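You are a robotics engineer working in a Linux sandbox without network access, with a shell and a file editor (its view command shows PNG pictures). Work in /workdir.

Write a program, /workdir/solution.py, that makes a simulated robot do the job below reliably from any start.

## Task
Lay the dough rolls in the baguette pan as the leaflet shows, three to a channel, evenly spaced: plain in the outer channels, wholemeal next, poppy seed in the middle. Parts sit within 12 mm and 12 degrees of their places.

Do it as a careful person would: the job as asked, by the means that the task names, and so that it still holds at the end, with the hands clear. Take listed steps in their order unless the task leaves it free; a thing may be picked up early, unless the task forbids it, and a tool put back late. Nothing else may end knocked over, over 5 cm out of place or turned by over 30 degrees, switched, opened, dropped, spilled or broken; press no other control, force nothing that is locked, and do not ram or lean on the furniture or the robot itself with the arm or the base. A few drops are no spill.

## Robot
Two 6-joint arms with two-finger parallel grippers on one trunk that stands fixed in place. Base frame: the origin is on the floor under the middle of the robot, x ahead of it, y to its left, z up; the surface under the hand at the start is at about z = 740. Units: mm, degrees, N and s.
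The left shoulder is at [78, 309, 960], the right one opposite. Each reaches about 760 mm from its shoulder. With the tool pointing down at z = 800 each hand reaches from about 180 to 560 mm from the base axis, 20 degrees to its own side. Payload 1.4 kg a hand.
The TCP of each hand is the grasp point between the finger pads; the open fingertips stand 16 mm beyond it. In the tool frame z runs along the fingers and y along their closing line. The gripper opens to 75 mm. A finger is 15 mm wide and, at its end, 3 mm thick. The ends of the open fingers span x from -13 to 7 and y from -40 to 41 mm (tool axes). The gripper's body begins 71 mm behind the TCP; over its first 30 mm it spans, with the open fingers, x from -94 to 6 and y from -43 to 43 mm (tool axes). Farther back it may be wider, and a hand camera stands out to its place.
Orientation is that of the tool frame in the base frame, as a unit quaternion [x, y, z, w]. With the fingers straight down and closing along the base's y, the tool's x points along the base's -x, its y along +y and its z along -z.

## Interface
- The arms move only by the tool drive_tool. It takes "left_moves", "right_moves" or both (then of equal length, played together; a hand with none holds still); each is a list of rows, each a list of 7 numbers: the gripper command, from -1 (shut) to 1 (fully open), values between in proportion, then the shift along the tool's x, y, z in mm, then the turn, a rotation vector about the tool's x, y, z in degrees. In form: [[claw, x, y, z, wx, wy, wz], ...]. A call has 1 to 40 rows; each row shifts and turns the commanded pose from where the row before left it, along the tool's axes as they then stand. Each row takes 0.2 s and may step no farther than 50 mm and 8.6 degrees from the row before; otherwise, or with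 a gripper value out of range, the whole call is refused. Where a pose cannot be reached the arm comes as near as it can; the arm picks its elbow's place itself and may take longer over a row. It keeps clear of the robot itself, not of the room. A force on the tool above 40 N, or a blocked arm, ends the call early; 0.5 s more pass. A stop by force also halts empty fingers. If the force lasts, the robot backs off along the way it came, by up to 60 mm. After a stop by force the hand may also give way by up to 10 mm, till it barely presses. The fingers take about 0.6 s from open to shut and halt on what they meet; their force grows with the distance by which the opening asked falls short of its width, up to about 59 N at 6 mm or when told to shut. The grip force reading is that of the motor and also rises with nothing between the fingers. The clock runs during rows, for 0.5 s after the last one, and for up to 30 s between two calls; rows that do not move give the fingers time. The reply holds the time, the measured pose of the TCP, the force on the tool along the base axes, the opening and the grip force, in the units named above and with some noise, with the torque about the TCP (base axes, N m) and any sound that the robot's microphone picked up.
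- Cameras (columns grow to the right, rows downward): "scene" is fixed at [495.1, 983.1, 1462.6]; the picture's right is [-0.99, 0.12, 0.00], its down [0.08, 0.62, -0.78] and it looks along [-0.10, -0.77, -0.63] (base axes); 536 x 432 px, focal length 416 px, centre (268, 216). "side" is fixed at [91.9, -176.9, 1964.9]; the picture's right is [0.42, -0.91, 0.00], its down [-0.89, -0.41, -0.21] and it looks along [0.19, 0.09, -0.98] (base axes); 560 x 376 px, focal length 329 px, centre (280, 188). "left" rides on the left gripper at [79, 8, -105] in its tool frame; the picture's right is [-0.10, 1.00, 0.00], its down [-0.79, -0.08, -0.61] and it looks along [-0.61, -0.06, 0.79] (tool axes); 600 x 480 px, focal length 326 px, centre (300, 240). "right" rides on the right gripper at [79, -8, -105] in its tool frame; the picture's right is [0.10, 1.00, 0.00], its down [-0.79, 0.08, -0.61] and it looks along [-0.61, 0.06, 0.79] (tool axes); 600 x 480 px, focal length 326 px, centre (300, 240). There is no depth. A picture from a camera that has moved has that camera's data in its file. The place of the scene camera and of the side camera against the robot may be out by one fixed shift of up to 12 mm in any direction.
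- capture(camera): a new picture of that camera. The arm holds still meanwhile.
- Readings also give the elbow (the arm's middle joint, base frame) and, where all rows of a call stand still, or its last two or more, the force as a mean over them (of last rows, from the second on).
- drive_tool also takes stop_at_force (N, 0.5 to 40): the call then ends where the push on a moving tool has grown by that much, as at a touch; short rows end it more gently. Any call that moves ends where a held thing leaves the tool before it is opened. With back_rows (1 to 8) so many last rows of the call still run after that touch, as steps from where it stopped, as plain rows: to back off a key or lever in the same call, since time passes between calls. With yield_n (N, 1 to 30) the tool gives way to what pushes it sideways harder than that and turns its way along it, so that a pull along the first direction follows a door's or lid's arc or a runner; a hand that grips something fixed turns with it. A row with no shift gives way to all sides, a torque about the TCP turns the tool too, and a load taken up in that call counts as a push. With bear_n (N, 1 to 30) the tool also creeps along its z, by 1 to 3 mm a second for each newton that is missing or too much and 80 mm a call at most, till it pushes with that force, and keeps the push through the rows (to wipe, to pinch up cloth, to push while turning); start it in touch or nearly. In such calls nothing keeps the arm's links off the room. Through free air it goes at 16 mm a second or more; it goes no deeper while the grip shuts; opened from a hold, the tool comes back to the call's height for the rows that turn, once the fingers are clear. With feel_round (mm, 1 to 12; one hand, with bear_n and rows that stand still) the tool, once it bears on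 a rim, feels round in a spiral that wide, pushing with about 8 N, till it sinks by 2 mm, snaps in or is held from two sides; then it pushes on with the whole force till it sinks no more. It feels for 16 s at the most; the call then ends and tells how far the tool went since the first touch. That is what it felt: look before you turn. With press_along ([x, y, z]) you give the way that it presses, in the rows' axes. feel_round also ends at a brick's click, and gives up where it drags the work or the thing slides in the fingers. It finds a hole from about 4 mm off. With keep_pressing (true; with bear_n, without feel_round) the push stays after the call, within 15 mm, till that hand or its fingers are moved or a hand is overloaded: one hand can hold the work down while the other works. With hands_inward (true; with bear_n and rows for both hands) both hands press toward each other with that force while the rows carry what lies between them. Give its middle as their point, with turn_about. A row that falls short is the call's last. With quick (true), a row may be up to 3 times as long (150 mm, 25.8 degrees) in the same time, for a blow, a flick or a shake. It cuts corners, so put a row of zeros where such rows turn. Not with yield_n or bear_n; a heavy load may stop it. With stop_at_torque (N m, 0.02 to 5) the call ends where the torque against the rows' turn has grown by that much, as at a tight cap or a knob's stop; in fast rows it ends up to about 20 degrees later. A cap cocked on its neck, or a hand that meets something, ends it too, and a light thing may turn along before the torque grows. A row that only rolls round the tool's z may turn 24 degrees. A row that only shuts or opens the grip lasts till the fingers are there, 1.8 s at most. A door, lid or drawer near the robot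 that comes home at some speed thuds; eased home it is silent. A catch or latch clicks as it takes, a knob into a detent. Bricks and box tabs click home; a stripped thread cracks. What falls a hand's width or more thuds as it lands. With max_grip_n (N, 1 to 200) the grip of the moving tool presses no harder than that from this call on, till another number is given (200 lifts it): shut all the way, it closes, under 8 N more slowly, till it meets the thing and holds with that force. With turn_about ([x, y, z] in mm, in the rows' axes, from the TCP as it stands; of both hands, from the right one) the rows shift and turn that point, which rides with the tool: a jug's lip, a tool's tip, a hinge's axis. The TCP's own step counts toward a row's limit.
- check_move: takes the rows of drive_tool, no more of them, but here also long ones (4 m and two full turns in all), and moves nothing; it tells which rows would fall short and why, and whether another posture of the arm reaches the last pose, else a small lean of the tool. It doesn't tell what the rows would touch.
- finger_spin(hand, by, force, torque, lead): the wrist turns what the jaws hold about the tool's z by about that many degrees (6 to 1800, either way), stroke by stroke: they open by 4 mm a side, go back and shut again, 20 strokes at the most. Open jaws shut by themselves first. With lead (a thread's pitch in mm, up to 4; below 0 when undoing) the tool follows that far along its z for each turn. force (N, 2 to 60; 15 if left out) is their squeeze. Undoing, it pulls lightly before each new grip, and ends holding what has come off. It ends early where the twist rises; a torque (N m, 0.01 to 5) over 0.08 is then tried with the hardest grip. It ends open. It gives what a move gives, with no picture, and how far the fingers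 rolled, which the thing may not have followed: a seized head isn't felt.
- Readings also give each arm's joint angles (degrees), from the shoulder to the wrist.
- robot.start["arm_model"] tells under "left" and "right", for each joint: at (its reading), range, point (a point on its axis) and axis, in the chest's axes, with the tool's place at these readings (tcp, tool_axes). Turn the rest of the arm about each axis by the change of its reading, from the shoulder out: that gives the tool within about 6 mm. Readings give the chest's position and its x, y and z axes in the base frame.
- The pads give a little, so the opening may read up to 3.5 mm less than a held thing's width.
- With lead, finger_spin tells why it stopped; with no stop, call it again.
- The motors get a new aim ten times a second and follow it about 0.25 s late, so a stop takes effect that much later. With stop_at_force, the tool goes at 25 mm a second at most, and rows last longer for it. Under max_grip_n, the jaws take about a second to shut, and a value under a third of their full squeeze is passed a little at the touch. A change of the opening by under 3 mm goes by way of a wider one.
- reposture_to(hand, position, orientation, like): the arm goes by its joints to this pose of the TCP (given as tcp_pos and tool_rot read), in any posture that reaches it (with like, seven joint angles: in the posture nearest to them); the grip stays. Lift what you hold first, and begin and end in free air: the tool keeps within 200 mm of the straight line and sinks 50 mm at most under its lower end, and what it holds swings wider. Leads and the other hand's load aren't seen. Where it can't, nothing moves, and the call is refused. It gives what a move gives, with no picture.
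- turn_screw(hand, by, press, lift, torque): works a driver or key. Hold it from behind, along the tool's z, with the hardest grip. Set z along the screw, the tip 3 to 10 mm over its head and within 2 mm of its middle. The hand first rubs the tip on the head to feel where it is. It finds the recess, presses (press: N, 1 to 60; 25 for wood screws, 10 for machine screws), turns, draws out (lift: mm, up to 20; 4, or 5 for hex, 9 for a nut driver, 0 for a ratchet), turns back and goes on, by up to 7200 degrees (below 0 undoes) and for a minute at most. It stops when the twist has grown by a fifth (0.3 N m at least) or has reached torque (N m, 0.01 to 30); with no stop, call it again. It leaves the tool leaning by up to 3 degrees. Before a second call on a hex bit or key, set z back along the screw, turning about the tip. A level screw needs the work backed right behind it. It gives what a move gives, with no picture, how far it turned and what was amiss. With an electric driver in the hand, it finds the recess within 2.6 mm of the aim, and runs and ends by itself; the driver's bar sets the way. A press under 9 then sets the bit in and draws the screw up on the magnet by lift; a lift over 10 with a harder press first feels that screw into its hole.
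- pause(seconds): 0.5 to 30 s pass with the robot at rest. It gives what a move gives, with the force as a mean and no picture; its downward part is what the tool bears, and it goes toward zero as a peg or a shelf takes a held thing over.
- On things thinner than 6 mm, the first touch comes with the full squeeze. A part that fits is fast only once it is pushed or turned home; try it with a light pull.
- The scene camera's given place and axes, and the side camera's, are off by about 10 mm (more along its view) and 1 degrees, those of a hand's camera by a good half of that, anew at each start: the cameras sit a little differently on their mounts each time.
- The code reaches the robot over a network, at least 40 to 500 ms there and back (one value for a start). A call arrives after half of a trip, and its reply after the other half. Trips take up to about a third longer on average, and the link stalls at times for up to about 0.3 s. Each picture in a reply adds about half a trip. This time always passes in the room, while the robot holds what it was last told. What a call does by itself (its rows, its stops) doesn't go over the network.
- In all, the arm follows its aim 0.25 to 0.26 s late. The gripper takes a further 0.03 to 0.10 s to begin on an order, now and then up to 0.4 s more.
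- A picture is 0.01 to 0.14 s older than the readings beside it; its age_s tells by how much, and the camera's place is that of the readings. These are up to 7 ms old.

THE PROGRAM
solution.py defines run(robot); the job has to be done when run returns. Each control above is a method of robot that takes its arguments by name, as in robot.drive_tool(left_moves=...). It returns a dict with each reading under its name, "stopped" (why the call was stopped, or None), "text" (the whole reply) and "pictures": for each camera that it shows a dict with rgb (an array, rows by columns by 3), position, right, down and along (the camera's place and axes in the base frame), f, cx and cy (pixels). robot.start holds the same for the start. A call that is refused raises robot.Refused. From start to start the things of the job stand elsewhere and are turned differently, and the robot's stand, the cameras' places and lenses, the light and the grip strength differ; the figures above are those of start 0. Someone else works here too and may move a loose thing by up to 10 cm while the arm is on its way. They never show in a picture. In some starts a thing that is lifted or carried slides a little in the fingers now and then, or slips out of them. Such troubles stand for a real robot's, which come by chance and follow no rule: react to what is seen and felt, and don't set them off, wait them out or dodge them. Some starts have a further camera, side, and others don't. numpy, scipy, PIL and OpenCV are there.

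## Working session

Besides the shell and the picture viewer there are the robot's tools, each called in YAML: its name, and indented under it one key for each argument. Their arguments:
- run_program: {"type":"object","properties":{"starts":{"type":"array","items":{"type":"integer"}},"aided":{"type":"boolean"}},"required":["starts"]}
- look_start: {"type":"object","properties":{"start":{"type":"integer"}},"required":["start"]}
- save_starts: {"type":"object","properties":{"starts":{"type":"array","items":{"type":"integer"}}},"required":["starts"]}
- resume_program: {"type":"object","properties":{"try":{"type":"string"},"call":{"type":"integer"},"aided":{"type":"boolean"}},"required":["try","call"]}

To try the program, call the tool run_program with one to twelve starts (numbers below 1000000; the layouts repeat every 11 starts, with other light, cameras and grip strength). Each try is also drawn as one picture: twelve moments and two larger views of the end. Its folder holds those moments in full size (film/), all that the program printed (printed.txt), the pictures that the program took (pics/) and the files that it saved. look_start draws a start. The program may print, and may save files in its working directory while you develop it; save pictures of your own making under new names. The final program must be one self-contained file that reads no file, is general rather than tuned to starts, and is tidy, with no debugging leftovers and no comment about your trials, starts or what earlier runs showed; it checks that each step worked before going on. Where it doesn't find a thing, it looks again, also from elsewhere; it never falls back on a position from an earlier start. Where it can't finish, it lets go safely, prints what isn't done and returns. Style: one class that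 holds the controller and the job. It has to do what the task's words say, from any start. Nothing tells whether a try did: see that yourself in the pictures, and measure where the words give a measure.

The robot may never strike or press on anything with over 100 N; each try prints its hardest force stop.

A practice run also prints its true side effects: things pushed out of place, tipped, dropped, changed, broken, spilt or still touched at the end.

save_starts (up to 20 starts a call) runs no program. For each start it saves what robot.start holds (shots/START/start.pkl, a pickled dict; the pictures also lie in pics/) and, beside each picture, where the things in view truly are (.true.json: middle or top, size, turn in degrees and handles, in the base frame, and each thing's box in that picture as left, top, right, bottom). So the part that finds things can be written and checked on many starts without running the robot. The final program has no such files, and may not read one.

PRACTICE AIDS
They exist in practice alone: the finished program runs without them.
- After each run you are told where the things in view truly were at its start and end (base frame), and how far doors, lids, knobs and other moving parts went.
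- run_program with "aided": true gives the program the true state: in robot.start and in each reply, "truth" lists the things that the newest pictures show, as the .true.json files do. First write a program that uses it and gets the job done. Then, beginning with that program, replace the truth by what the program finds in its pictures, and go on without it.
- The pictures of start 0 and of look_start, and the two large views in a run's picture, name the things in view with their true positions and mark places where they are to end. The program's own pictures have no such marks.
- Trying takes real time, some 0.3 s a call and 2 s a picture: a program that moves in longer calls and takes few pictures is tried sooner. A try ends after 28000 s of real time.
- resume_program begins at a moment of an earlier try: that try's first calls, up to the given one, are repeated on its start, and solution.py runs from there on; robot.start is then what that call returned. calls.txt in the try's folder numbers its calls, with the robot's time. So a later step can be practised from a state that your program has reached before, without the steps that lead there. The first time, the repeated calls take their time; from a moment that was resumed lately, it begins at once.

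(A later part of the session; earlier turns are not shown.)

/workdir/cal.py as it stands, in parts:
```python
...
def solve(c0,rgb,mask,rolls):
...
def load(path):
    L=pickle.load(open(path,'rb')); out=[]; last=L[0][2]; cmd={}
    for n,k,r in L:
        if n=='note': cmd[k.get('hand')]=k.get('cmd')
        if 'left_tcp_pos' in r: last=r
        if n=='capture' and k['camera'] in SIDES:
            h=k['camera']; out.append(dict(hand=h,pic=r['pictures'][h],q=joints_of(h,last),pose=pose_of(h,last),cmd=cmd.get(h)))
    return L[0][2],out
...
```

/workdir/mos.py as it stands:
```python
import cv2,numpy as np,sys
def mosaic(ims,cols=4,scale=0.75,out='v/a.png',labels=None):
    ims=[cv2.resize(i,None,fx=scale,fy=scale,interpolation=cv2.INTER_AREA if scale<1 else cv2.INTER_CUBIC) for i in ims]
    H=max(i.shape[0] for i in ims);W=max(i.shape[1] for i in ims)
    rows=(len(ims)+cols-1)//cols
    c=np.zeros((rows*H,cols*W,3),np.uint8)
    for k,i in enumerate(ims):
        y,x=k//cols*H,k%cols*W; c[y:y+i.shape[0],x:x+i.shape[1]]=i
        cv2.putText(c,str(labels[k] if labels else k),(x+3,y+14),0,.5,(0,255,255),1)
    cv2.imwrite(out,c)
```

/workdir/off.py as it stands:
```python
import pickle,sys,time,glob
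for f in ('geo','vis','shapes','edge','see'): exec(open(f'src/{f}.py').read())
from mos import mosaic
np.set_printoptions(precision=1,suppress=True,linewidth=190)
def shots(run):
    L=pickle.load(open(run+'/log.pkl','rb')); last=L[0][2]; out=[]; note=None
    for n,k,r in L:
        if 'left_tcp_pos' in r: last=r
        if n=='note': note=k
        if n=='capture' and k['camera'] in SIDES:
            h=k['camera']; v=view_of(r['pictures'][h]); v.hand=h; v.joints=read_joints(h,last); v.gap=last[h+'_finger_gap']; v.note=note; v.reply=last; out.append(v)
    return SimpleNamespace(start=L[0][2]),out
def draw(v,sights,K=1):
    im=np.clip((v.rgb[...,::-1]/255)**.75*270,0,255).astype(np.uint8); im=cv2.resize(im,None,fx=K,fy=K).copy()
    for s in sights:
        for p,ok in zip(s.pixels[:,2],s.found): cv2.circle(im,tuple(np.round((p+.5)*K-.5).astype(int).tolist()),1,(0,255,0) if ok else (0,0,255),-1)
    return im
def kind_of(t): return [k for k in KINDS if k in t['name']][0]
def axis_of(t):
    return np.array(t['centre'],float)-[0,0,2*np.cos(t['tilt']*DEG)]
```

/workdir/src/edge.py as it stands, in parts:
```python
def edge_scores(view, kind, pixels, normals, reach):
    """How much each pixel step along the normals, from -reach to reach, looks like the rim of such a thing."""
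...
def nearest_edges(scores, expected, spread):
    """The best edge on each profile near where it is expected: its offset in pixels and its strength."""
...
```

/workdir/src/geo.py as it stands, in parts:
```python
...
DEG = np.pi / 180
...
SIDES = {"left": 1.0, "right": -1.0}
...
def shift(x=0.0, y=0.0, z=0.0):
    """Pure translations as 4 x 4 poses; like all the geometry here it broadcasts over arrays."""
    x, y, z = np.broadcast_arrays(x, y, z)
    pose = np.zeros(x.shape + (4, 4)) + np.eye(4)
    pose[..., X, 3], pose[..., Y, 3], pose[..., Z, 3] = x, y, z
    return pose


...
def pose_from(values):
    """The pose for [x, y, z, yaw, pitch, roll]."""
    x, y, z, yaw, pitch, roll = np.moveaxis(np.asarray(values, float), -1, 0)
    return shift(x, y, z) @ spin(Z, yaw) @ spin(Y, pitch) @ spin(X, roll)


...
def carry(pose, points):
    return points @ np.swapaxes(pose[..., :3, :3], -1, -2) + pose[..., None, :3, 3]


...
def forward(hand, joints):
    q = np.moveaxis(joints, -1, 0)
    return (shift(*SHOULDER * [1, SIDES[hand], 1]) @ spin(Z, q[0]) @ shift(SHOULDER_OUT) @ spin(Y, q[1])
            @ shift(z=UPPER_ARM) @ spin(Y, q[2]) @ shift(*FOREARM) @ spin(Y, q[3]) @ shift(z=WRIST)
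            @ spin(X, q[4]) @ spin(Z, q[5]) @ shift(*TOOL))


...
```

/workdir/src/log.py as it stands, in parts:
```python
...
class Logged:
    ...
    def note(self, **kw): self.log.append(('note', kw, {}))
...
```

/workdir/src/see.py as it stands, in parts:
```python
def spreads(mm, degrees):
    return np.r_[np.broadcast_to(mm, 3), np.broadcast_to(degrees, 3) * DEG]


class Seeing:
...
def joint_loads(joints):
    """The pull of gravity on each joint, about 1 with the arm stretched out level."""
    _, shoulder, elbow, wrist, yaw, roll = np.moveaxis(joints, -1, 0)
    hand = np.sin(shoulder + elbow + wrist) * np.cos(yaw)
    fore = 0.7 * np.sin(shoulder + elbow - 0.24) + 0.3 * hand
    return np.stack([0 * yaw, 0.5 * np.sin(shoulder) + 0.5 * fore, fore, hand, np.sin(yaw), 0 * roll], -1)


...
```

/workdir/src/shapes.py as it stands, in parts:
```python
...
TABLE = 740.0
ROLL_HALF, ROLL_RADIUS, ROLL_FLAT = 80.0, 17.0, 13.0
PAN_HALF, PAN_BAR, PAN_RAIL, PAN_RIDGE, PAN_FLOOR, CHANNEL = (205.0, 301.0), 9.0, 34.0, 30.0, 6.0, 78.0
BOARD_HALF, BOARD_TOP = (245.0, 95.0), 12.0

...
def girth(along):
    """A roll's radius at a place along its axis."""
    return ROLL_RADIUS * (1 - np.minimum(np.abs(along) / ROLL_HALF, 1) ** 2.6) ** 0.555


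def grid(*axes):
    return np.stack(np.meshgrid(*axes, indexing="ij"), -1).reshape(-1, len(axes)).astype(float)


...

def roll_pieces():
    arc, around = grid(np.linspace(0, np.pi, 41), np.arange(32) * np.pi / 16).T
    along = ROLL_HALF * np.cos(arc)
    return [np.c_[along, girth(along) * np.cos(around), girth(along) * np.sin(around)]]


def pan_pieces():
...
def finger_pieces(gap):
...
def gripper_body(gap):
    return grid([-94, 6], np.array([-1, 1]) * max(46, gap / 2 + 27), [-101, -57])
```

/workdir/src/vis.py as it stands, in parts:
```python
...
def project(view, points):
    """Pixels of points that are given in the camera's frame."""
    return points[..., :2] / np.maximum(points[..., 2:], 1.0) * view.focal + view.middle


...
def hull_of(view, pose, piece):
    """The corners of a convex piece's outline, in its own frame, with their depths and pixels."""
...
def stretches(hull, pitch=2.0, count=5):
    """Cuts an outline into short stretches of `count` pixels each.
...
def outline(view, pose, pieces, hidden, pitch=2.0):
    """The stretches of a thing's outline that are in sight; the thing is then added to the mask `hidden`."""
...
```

View /workdir/v/a.png

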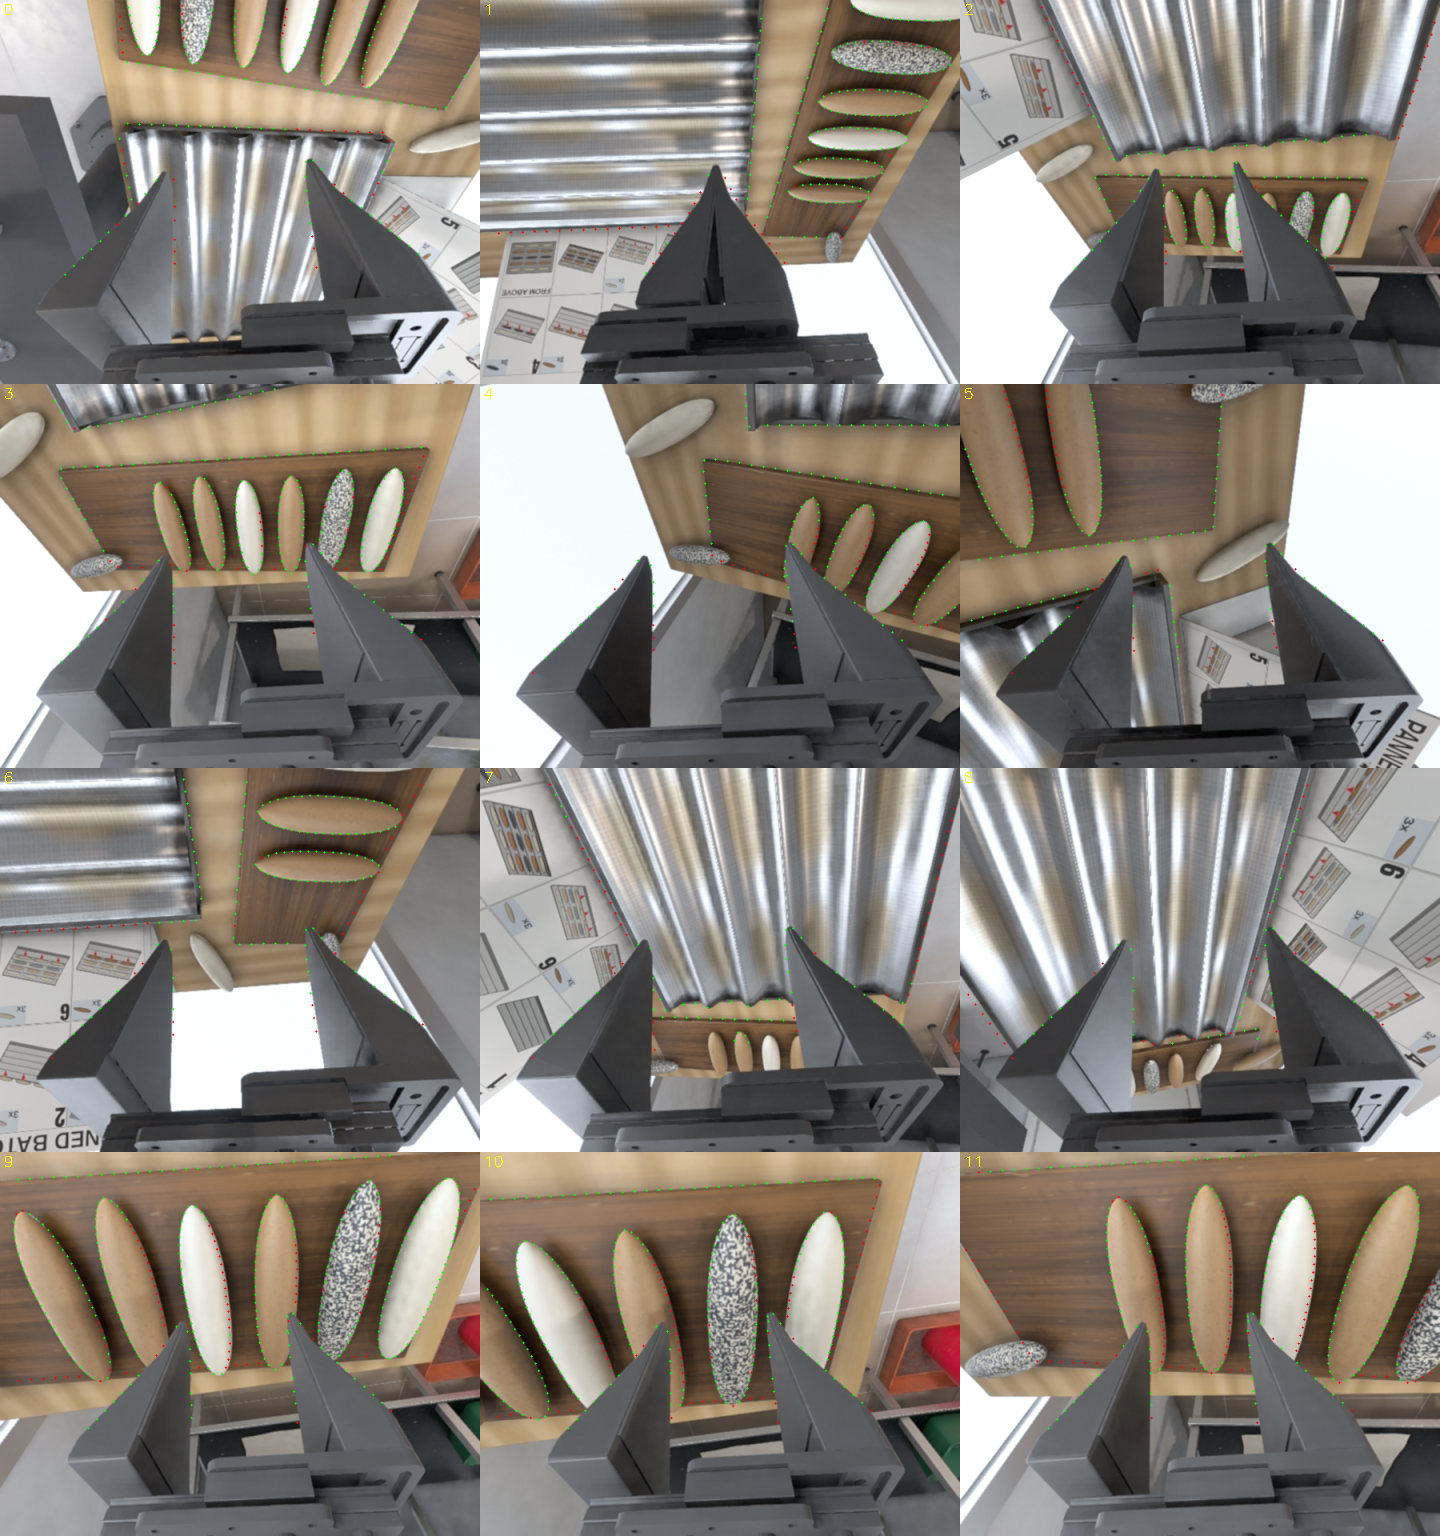

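```bash
cd /workdir; cat > t_c.py <<'E'
exec(open('off.py').read())
eyes=pickle.load(open('eyes.pkl','rb'))
ims=[]
for run,i in (('runs/014_start1',11),('runs/014_start0',11),('runs/014_start5',10)):
    robot,V=shots(run); v=V[i]; v.eye=eyes[run][i][0]; K=2.5
    im=cv2.resize(np.clip(v.rgb[...,::-1]*1.2,0,255).astype(np.uint8),None,fx=K,fy=K,interpolation=cv2.INTER_CUBIC)
    for t in robot.start['truth']:
        if 'roll' in t['name']:
            h=hull_of(v,np.linalg.inv(v.eye)@pose_from([*axis_of(t),t['yaw']*DEG,0,0]),roll_pieces()[0])
            if h:
                for p in stretches(h,1.5)[1][:,2]: cv2.circle(im,tuple(np.round((p+.5)*K-.5).astype(int).tolist()),1,(0,0,255),-1)
    ims.append(im[:750:,150:1400])
mosaic(ims[:2],cols=1,scale=1)
E
python t_c.py
```

```text
(no output)
```

View /workdir/v/a.png

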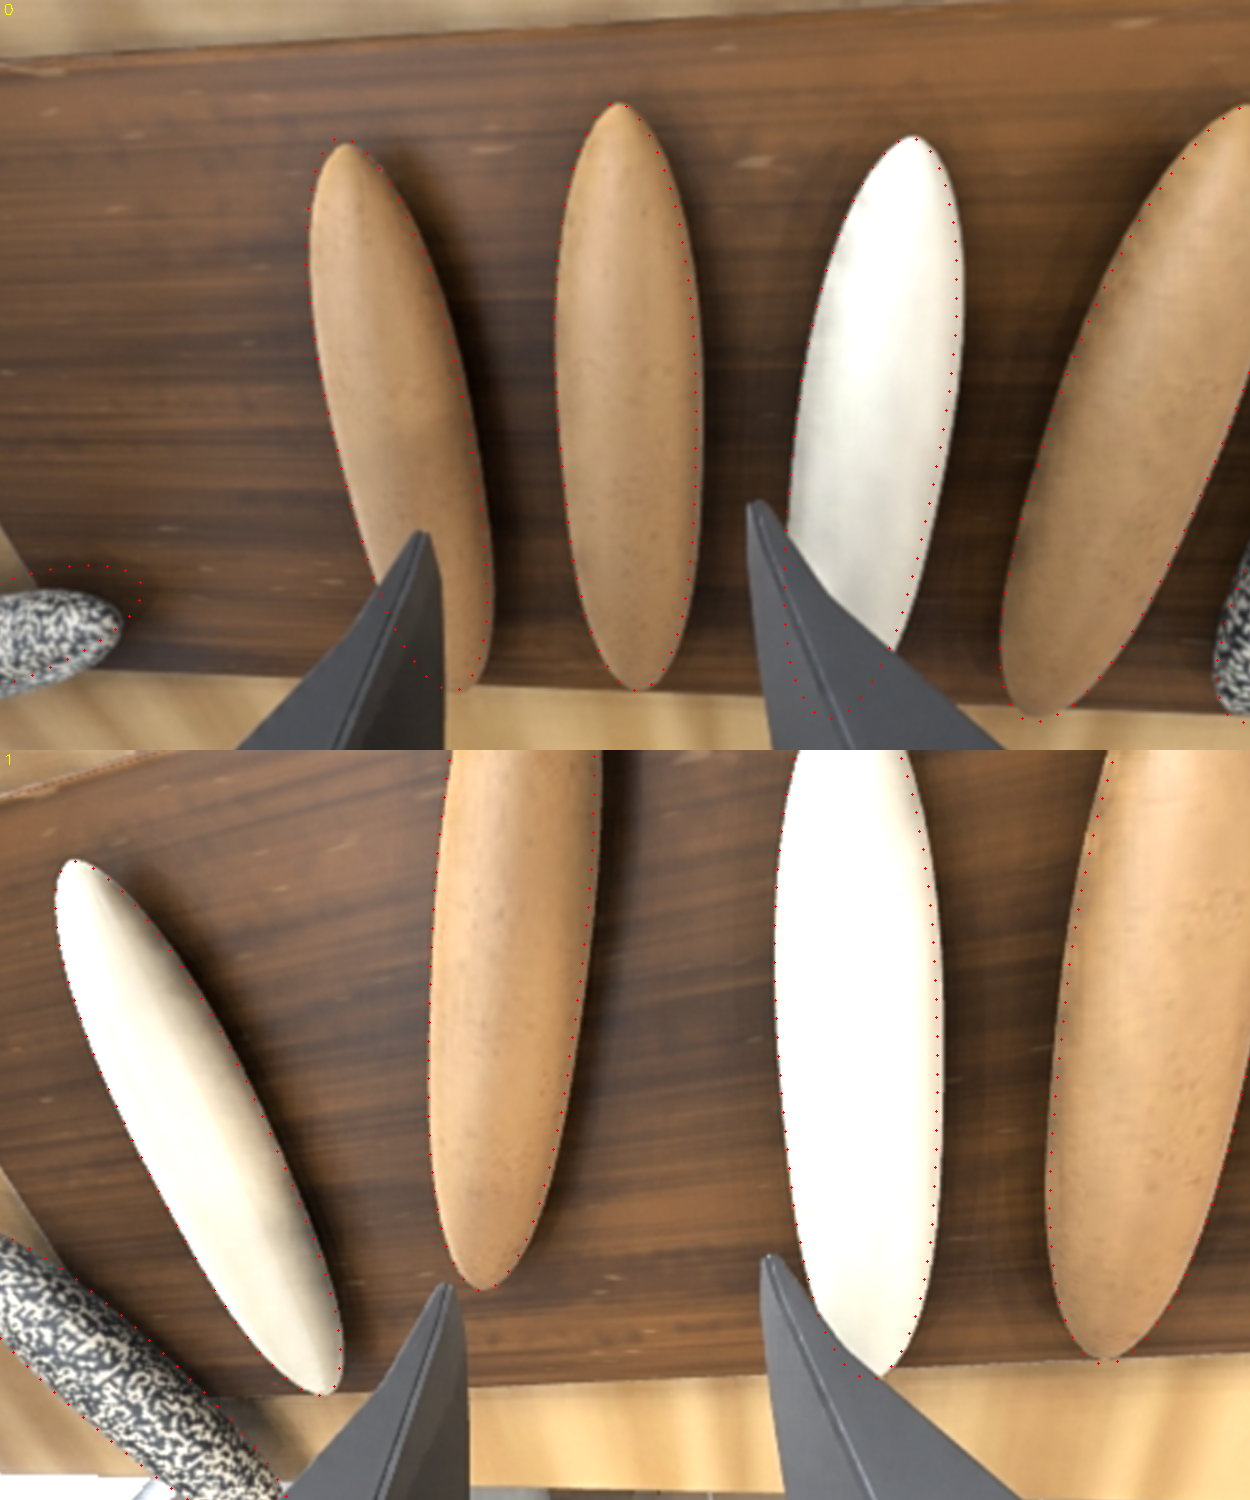

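```bash
cd /workdir; cat > t_c.py <<'E'
exec(open('off.py').read())
from scipy.optimize import least_squares
eyes=pickle.load(open('eyes.pkl','rb'))
D=[]
for run in eyes:
    robot,V=shots(run); S=Seeing(robot)
    for v,(e,n) in zip(V,eyes[run]):
        if n<2: continue
        v.eye=e; hid=np.zeros(v.rgb.shape[:2],np.uint8); inv=np.linalg.inv(S.arms[v.hand].mount)
        outline(v,inv,[gripper_body(v.gap)],hid); outline(v,inv,finger_pieces(v.gap),hid); hid=cv2.dilate(hid,np.ones((21,21)))
        for t in robot.start['truth']:
            if 'roll' not in t['name'] or t['tilt']>2 or kind_of(t)=='poppy': continue
            P=np.linalg.inv(e)@pose_from([*axis_of(t),t['yaw']*DEG,0,0])
            if not 40<P[2,3]<450: continue
            pts,px,nm=outline(v,P,roll_pieces(),hid.copy())
            if len(pts)<15: continue
            m,st=nearest_edges(edge_scores(v,kind_of(t),px,nm,9),np.zeros(len(pts)),5.)
            d=carry(P,pts)[:,2]
            # ray-normal distance per pixel
            J=lambda q:(project(v,carry(P,q))*nm[:,2]).sum(1)
            g=np.stack([(J(pts+np.eye(3)[i]*.01)-J(pts))/.01 for i in range(3)],1); gn=np.linalg.norm(g,axis=1)
            D.append(SimpleNamespace(p=pts,m=m,st=st,gn=gn,n=g/gn[:,None],kind=kind_of(t)))
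print(len(D))
# params: bias px, radial by along (5 knots), radial by around (4 knots); per-roll shift/turn eliminated
def basis(d):
    a=np.abs(d.p[:,0]); th=np.arctan2(np.abs(d.n[:,1]),d.n[:,2])/DEG
    ka=np.array([0,25,45,60,72,80]); kt=np.array([0,30,60,90,120,150])
    A=np.stack([np.interp(a,ka,np.eye(6)[i]) for i in range(6)],1)
    T=np.stack([np.interp(th,kt,np.eye(6)[i]) for i in (0,1,2,4,5)],1)*(girth(a)/17)[:,None]
    return np.c_[np.ones(len(a))*(d.kind=='plain'),np.ones(len(a))*(d.kind!='plain'),A*d.gn[:,None],T*d.gn[:,None]]
x=np.zeros(13)
for it in range(6):
    H=np.eye(13)*.5; b=np.zeros(13); rs=[]
    for d in D:
        B=basis(d); N=np.c_[d.n[:,0],d.n[:,1],d.n[:,2],d.n[:,1]*d.p[:,0]/80]*d.gn[:,None]
        r=d.m-B@x-(N@d.y if it else 0); w=(d.st>.5)/(1+(r/(3 if it<2 else 1))**2)**2
        K=np.linalg.solve(N.T@(N*w[:,None])+np.diag([1,1,3,1])*.3,(N*w[:,None]).T); d.y=K@(d.m-B@x)
        W=np.diag(w)-(N*w[:,None])@K; H+=B.T@W@B; b+=B.T@W@d.m; rs+=list(r[d.st>.5])
    x=np.linalg.solve(H,b)
np.set_printoptions(precision=2); print(x[:2],x[2:8],x[8:],np.percentile(np.abs(rs),[50,80,95]))
E
python t_c.py
```

```text
611
[0.22 0.07] [ 0.87  0.83  0.71  0.52  0.21 -0.3 ] [-1.55 -1.31 -0.56 -0.19 -0.73] [0.1  0.21 0.41]
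```

```bash
cd /workdir; python - <<'E'
s=open('src/shapes.py').read()
s=s.replace("ROLL_HALF, ROLL_RADIUS, ROLL_FLAT = 80.0, 17.0, 13.0","ROLL_HALF, ROLL_WIDE, ROLL_HIGH, ROLL_FLAT = 80.0, 17.95, 16.7, 13.3")
s=s.replace('''    """A roll's radius at a place along its axis."""
    return ROLL_RADIUS * (1 -''','''    """A roll's thickness at a place along its axis, as a share of that at its middle."""
    return (1 -''')
s=s.replace('''def roll_pieces():
    arc, around = grid(np.linspace(0, np.pi, 41), np.arange(32) * np.pi / 16).T
    along = ROLL_HALF * np.cos(arc)
    return [np.c_[along, girth(along) * np.cos(around), girth(along) * np.sin(around)]]
''','''def roll_skin(along):
    """Rings of points round a roll: an ellipse with a flat underside."""
    around, size = np.arange(48) * np.pi / 24, girth(along)[:, None]
    return np.stack(np.broadcast_arrays(along[:, None], ROLL_WIDE * size * np.cos(around),
                                        np.maximum(ROLL_HIGH * size * np.sin(around), -ROLL_FLAT)), -1)


def roll_pieces():
    return [roll_skin(ROLL_HALF * np.cos(np.linspace(0, np.pi, 41))).reshape(-1, 3)]
''')
s=s.replace("(245.0, 95.0)","(235.0, 90.0)")
open('src/shapes.py','w').write(s)
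s=open('off.py').read().replace("2*np.cos","1.7*np.cos"); open('off.py','w').write(s)
E
python t_b.py | tail -9; cat > t_d.py <<'E'
exec(open('off.py').read())
np.set_printoptions(precision=2)
rows=[]
for run in sorted(glob.glob('runs/014_*')):
    robot,V=shots(run)
    for v in V: rows.append((run,v.hand,v.note['cmd'],v.joints,v.note['prev']))
cmd=np.array([r[2] for r in rows]); q=np.array([r[3] for r in rows]); prev=np.array([r[4] for r in rows]); L=joint_loads(q)
for j in range(6):
    g=np.abs(q-prev)[:,j]>2*DEG; A=np.c_[np.sign(q-prev)[:,j],L[:,j],np.sign(q-prev)[:,j]*np.abs(L[:,j]),np.ones(len(q))][g]; y=(q-cmd)[g,j]/DEG
    x=np.linalg.lstsq(A,y,rcond=1e-6)[0]; r=y-A@x
    key=np.array([r_[0]+r_[1] for r_ in rows])[g]; r2=r.copy(); ps=[]
    for k in set(key): m=key==k; c=np.linalg.lstsq(A[m][:,[0,3]],r[m],rcond=None)[0]; r2[m]-=A[m][:,[0,3]]@c; ps.append(c)
    print(j,g.sum(),x,'rms',round(r.std(),2),'per-arm',round(r2.std(),2),np.std(ps,0), 'small moves',np.std((q-cmd)[~g,j]/DEG).round(2))
E
python t_d.py
```

```text
runs/014_start9 [ 41.3 440.9   0.1] [  48.4 -427.7    0.3]
('board', 'x+', 12) 853 0.74 [-0.2  0.4  2.2]
('board', 'x-', 12) 489 0.62 [-0.3  0.4  2. ]
('board', 'y', 0) 1703 0.82 [-0.3  0.2  1. ]
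('board', 'y', 12) 2794 0.69 [-1.7 -0.2  1.5]
('pan', 'x+', 33) 752 0.71 [-1.9 -0.5 -0.1]
('pan', 'x-', 33) 100 0.94 [-2.4 -1.1 -0.3]
('pan', 'y', 0) 689 1.0 [-0.6 -0.2  0. ]
('pan', 'y', 9) 574 1.0 [-0.   0.1  0.4]
0 225 [-0.22  0.    0.    0.01] rms 0.26 per-arm 0.23 [0.11 0.08] small moves 0.25
1 237 [-0.3   0.08 -1.74  0.14] rms 0.26 per-arm 0.24 [0.07 0.08] small moves 0.87
2 236 [-1.09 -0.06  0.22  0.28] rms 0.41 per-arm 0.39 [0.11 0.08] small moves 0.74
3 264 [-0.8   0.01 -0.26 -0.04] rms 0.3 per-arm 0.27 [0.1  0.08] small moves 0.62
4 48 [-0.63  7.3  -9.4  -0.02] rms 0.15 per-arm 0.06 [0.13 0.08] small moves 0.44
5 268 [-0.87  0.    0.    0.02] rms 0.23 per-arm 0.2 [0.08 0.08] small moves nan
numpy/_core/_methods.py:222: RuntimeWarning: Degrees of freedom <= 0 for slice
  ret = _var(a, axis=axis, dtype=dtype, out=out, ddof=ddof,
numpy/_core/_methods.py:180: RuntimeWarning: invalid value encountered in divide
  arrmean = um.true_divide(arrmean, div, out=arrmean,
numpy/_core/_methods.py:214: RuntimeWarning: invalid value encountered in scalar divide
  ret = ret.dtype.type(ret / rcount)
```

```bash
cd /workdir; cat > t_d.py <<'E'
exec(open('off.py').read())
from scipy.optimize import least_squares
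np.set_printoptions(precision=2)
eyes=pickle.load(open('eyes.pkl','rb'))
G=[]
for run in eyes:
    robot,V=shots(run); S=Seeing(robot)
    for h in SIDES:
        vs=[(v,e) for v,(e,n) in zip(V,eyes[run]) if v.hand==h and n>=2]
        G.append(SimpleNamespace(h=h,mount=S.arms[h].mount,q=np.array([v.joints for v,e in vs]),e=np.array([e for v,e in vs]),d=np.array([np.sign(v.note['cmd']-v.joints) for v,e in vs]),lag=np.array([v.note['cmd']-v.joints for v,e in vs])))
def resid(g,p,c,mode):
    L=joint_loads(g.q)
    err=p[:6]+c[:6]*L+c[6:12]*g.d+c[12:18]*np.tanh(L*8)
    if mode: err=err+p[12:18]*L+p[18:24]*g.d
    E=forward(g.h,g.q+err*DEG)@g.mount@pose_from(p[6:12]*spreads(1,1))
    D=np.linalg.inv(E)@g.e
    return np.c_[carry(D,np.array([[0,0,220.]]))[:,0]-[0,0,220],Rotation.from_matrix(D[:,:3,:3]).as_rotvec(degrees=True)*3]
for mode in (0,1):
    c=np.zeros(18); P=[np.zeros(24) for g in G]
    sig=np.r_[[3]*6,[6]*3,[.7]*3,[.7]*6,[.2]*6]
    f=lambda z:np.concatenate([np.r_[resid(g,z[18+24*i:42+24*i],z[:18],mode).ravel(),z[18+24*i:42+24*i]/sig] for i,g in enumerate(G)]+[z[:18]/2])
    z=np.zeros(18+24*len(G))
    sp=np.zeros((len(f(z)),len(z)),bool); sp[:,:18]=1; k=0
    for i,g in enumerate(G): n=len(g.q)*6+24; sp[k:k+n,18+24*i:42+24*i]=1; k+=n
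    z=least_squares(f,z,jac_sparsity=sp,loss='soft_l1',max_nfev=40).x; P=z[18:].reshape(-1,24)
    R=np.concatenate([resid(g,p,z[:18],mode) for g,p in zip(G,P)])
    print('flex',z[:6],'dir',z[6:12],'sign',z[12:18]); print(' mean',P.mean(0),'\n std',P.std(0)); print(' res',np.percentile(np.abs(R),[50,80,95],axis=0))
print(P[:6,:6])
E
python t_d.py
```

```text
flex [ 0.    0.73 -0.16  0.37  0.66  0.  ] dir [-0.12 -0.06 -0.03 -0.02  0.05 -0.02] sign [ 0.   -0.67  0.57  0.1  -0.23  0.  ]
 mean [-0.15 -0.12  0.09 -0.47 -0.16  0.01 -1.04 -0.    0.94  0.15  0.16 -0.02  0.    0.    0.    0.    0.    0.    0.    0.    0.    0.    0.    0.  ] 
 std [0.71 0.94 1.11 1.67 1.57 1.82 3.63 3.45 5.22 0.28 0.29 0.31 0.   0.   0.   0.   0.   0.   0.   0.   0.   0.   0.   0.  ]
 res [[0.45 0.57 0.64 0.35 0.29 0.28]
 [1.07 1.39 1.76 0.98 0.57 0.51]
 [3.12 3.2  3.68 1.58 1.07 0.96]]
flex [-0.    0.66 -0.28  0.44  0.59  0.  ] dir [-0.14 -0.05 -0.02 -0.02  0.05 -0.02] sign [ 0.   -0.64  0.64  0.1  -0.33  0.  ]
 mean [-0.14 -0.2   0.08 -0.45 -0.17 -0.   -1.12 -0.07  1.15  0.12  0.13 -0.02  0.    0.11 -0.    0.01  0.    0.   -0.01  0.   -0.    0.    0.01 -0.  ] 
 std [0.73 1.82 0.99 1.48 1.57 1.84 3.68 3.08 4.51 0.24 0.29 0.31 0.   0.99 0.2  0.46 0.11 0.   0.1  0.07 0.03 0.09 0.12 0.06]
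 res [[0.33 0.44 0.49 0.27 0.28 0.25]
 [0.89 1.04 1.1  0.58 0.54 0.47]
 [2.4  2.15 2.57 1.24 0.98 0.82]]
[[ 0.69  1.01 -0.61  0.32  3.12  1.49]
 [ 0.25  0.48 -0.49 -0.21  0.99  2.16]
 [-1.25  2.5  -1.    1.69 -1.64 -0.57]
 [-0.94 -1.85  0.88 -1.79 -2.34 -2.02]
 [ 0.18 -1.56  1.51 -2.34  0.21  0.53]
 [ 0.28  1.65 -0.87  1.22 -0.63 -0.61]]
```

```bash
cd /workdir; cat > t_c.py <<'E'
exec(open('off.py').read())
eyes=pickle.load(open('eyes.pkl','rb'))
ims=[]
for run,i,box in (('runs/014_start0',12,(0,60,600,260)),('runs/014_start5',2,(60,60,600,240)),('runs/014_start5',0,(100,100,560,260)),('runs/014_start8',4,(250,0,600,130))):
    robot,V=shots(run); v=V[i]; v.eye=eyes[run][i][0]; K=1400/(box[2]-box[0])
    pan=[t for t in robot.start['truth'] if 'pan' in t['name']][0]['centre']
    im=cv2.resize(np.clip((v.rgb[...,::-1]/255)**.7*280,0,255).astype(np.uint8),None,fx=K,fy=K,interpolation=cv2.INTER_CUBIC)
    hid=np.zeros(v.rgb.shape[:2],np.uint8)
    for p in outline(v,np.linalg.inv(v.eye)@shift(pan[0],pan[1],740),pan_pieces(),hid,.6)[1][:,2]: cv2.circle(im,tuple(np.round((p+.5)*K-.5).astype(int).tolist()),1,(0,0,255),-1)
    ims.append(im[int(box[1]*K):int(box[3]*K),int(box[0]*K):int(box[0]*K)+1398])
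cv2.imwrite('v/a.png',np.concatenate(ims))
E
python t_c.py
```

```text
(no output)
```

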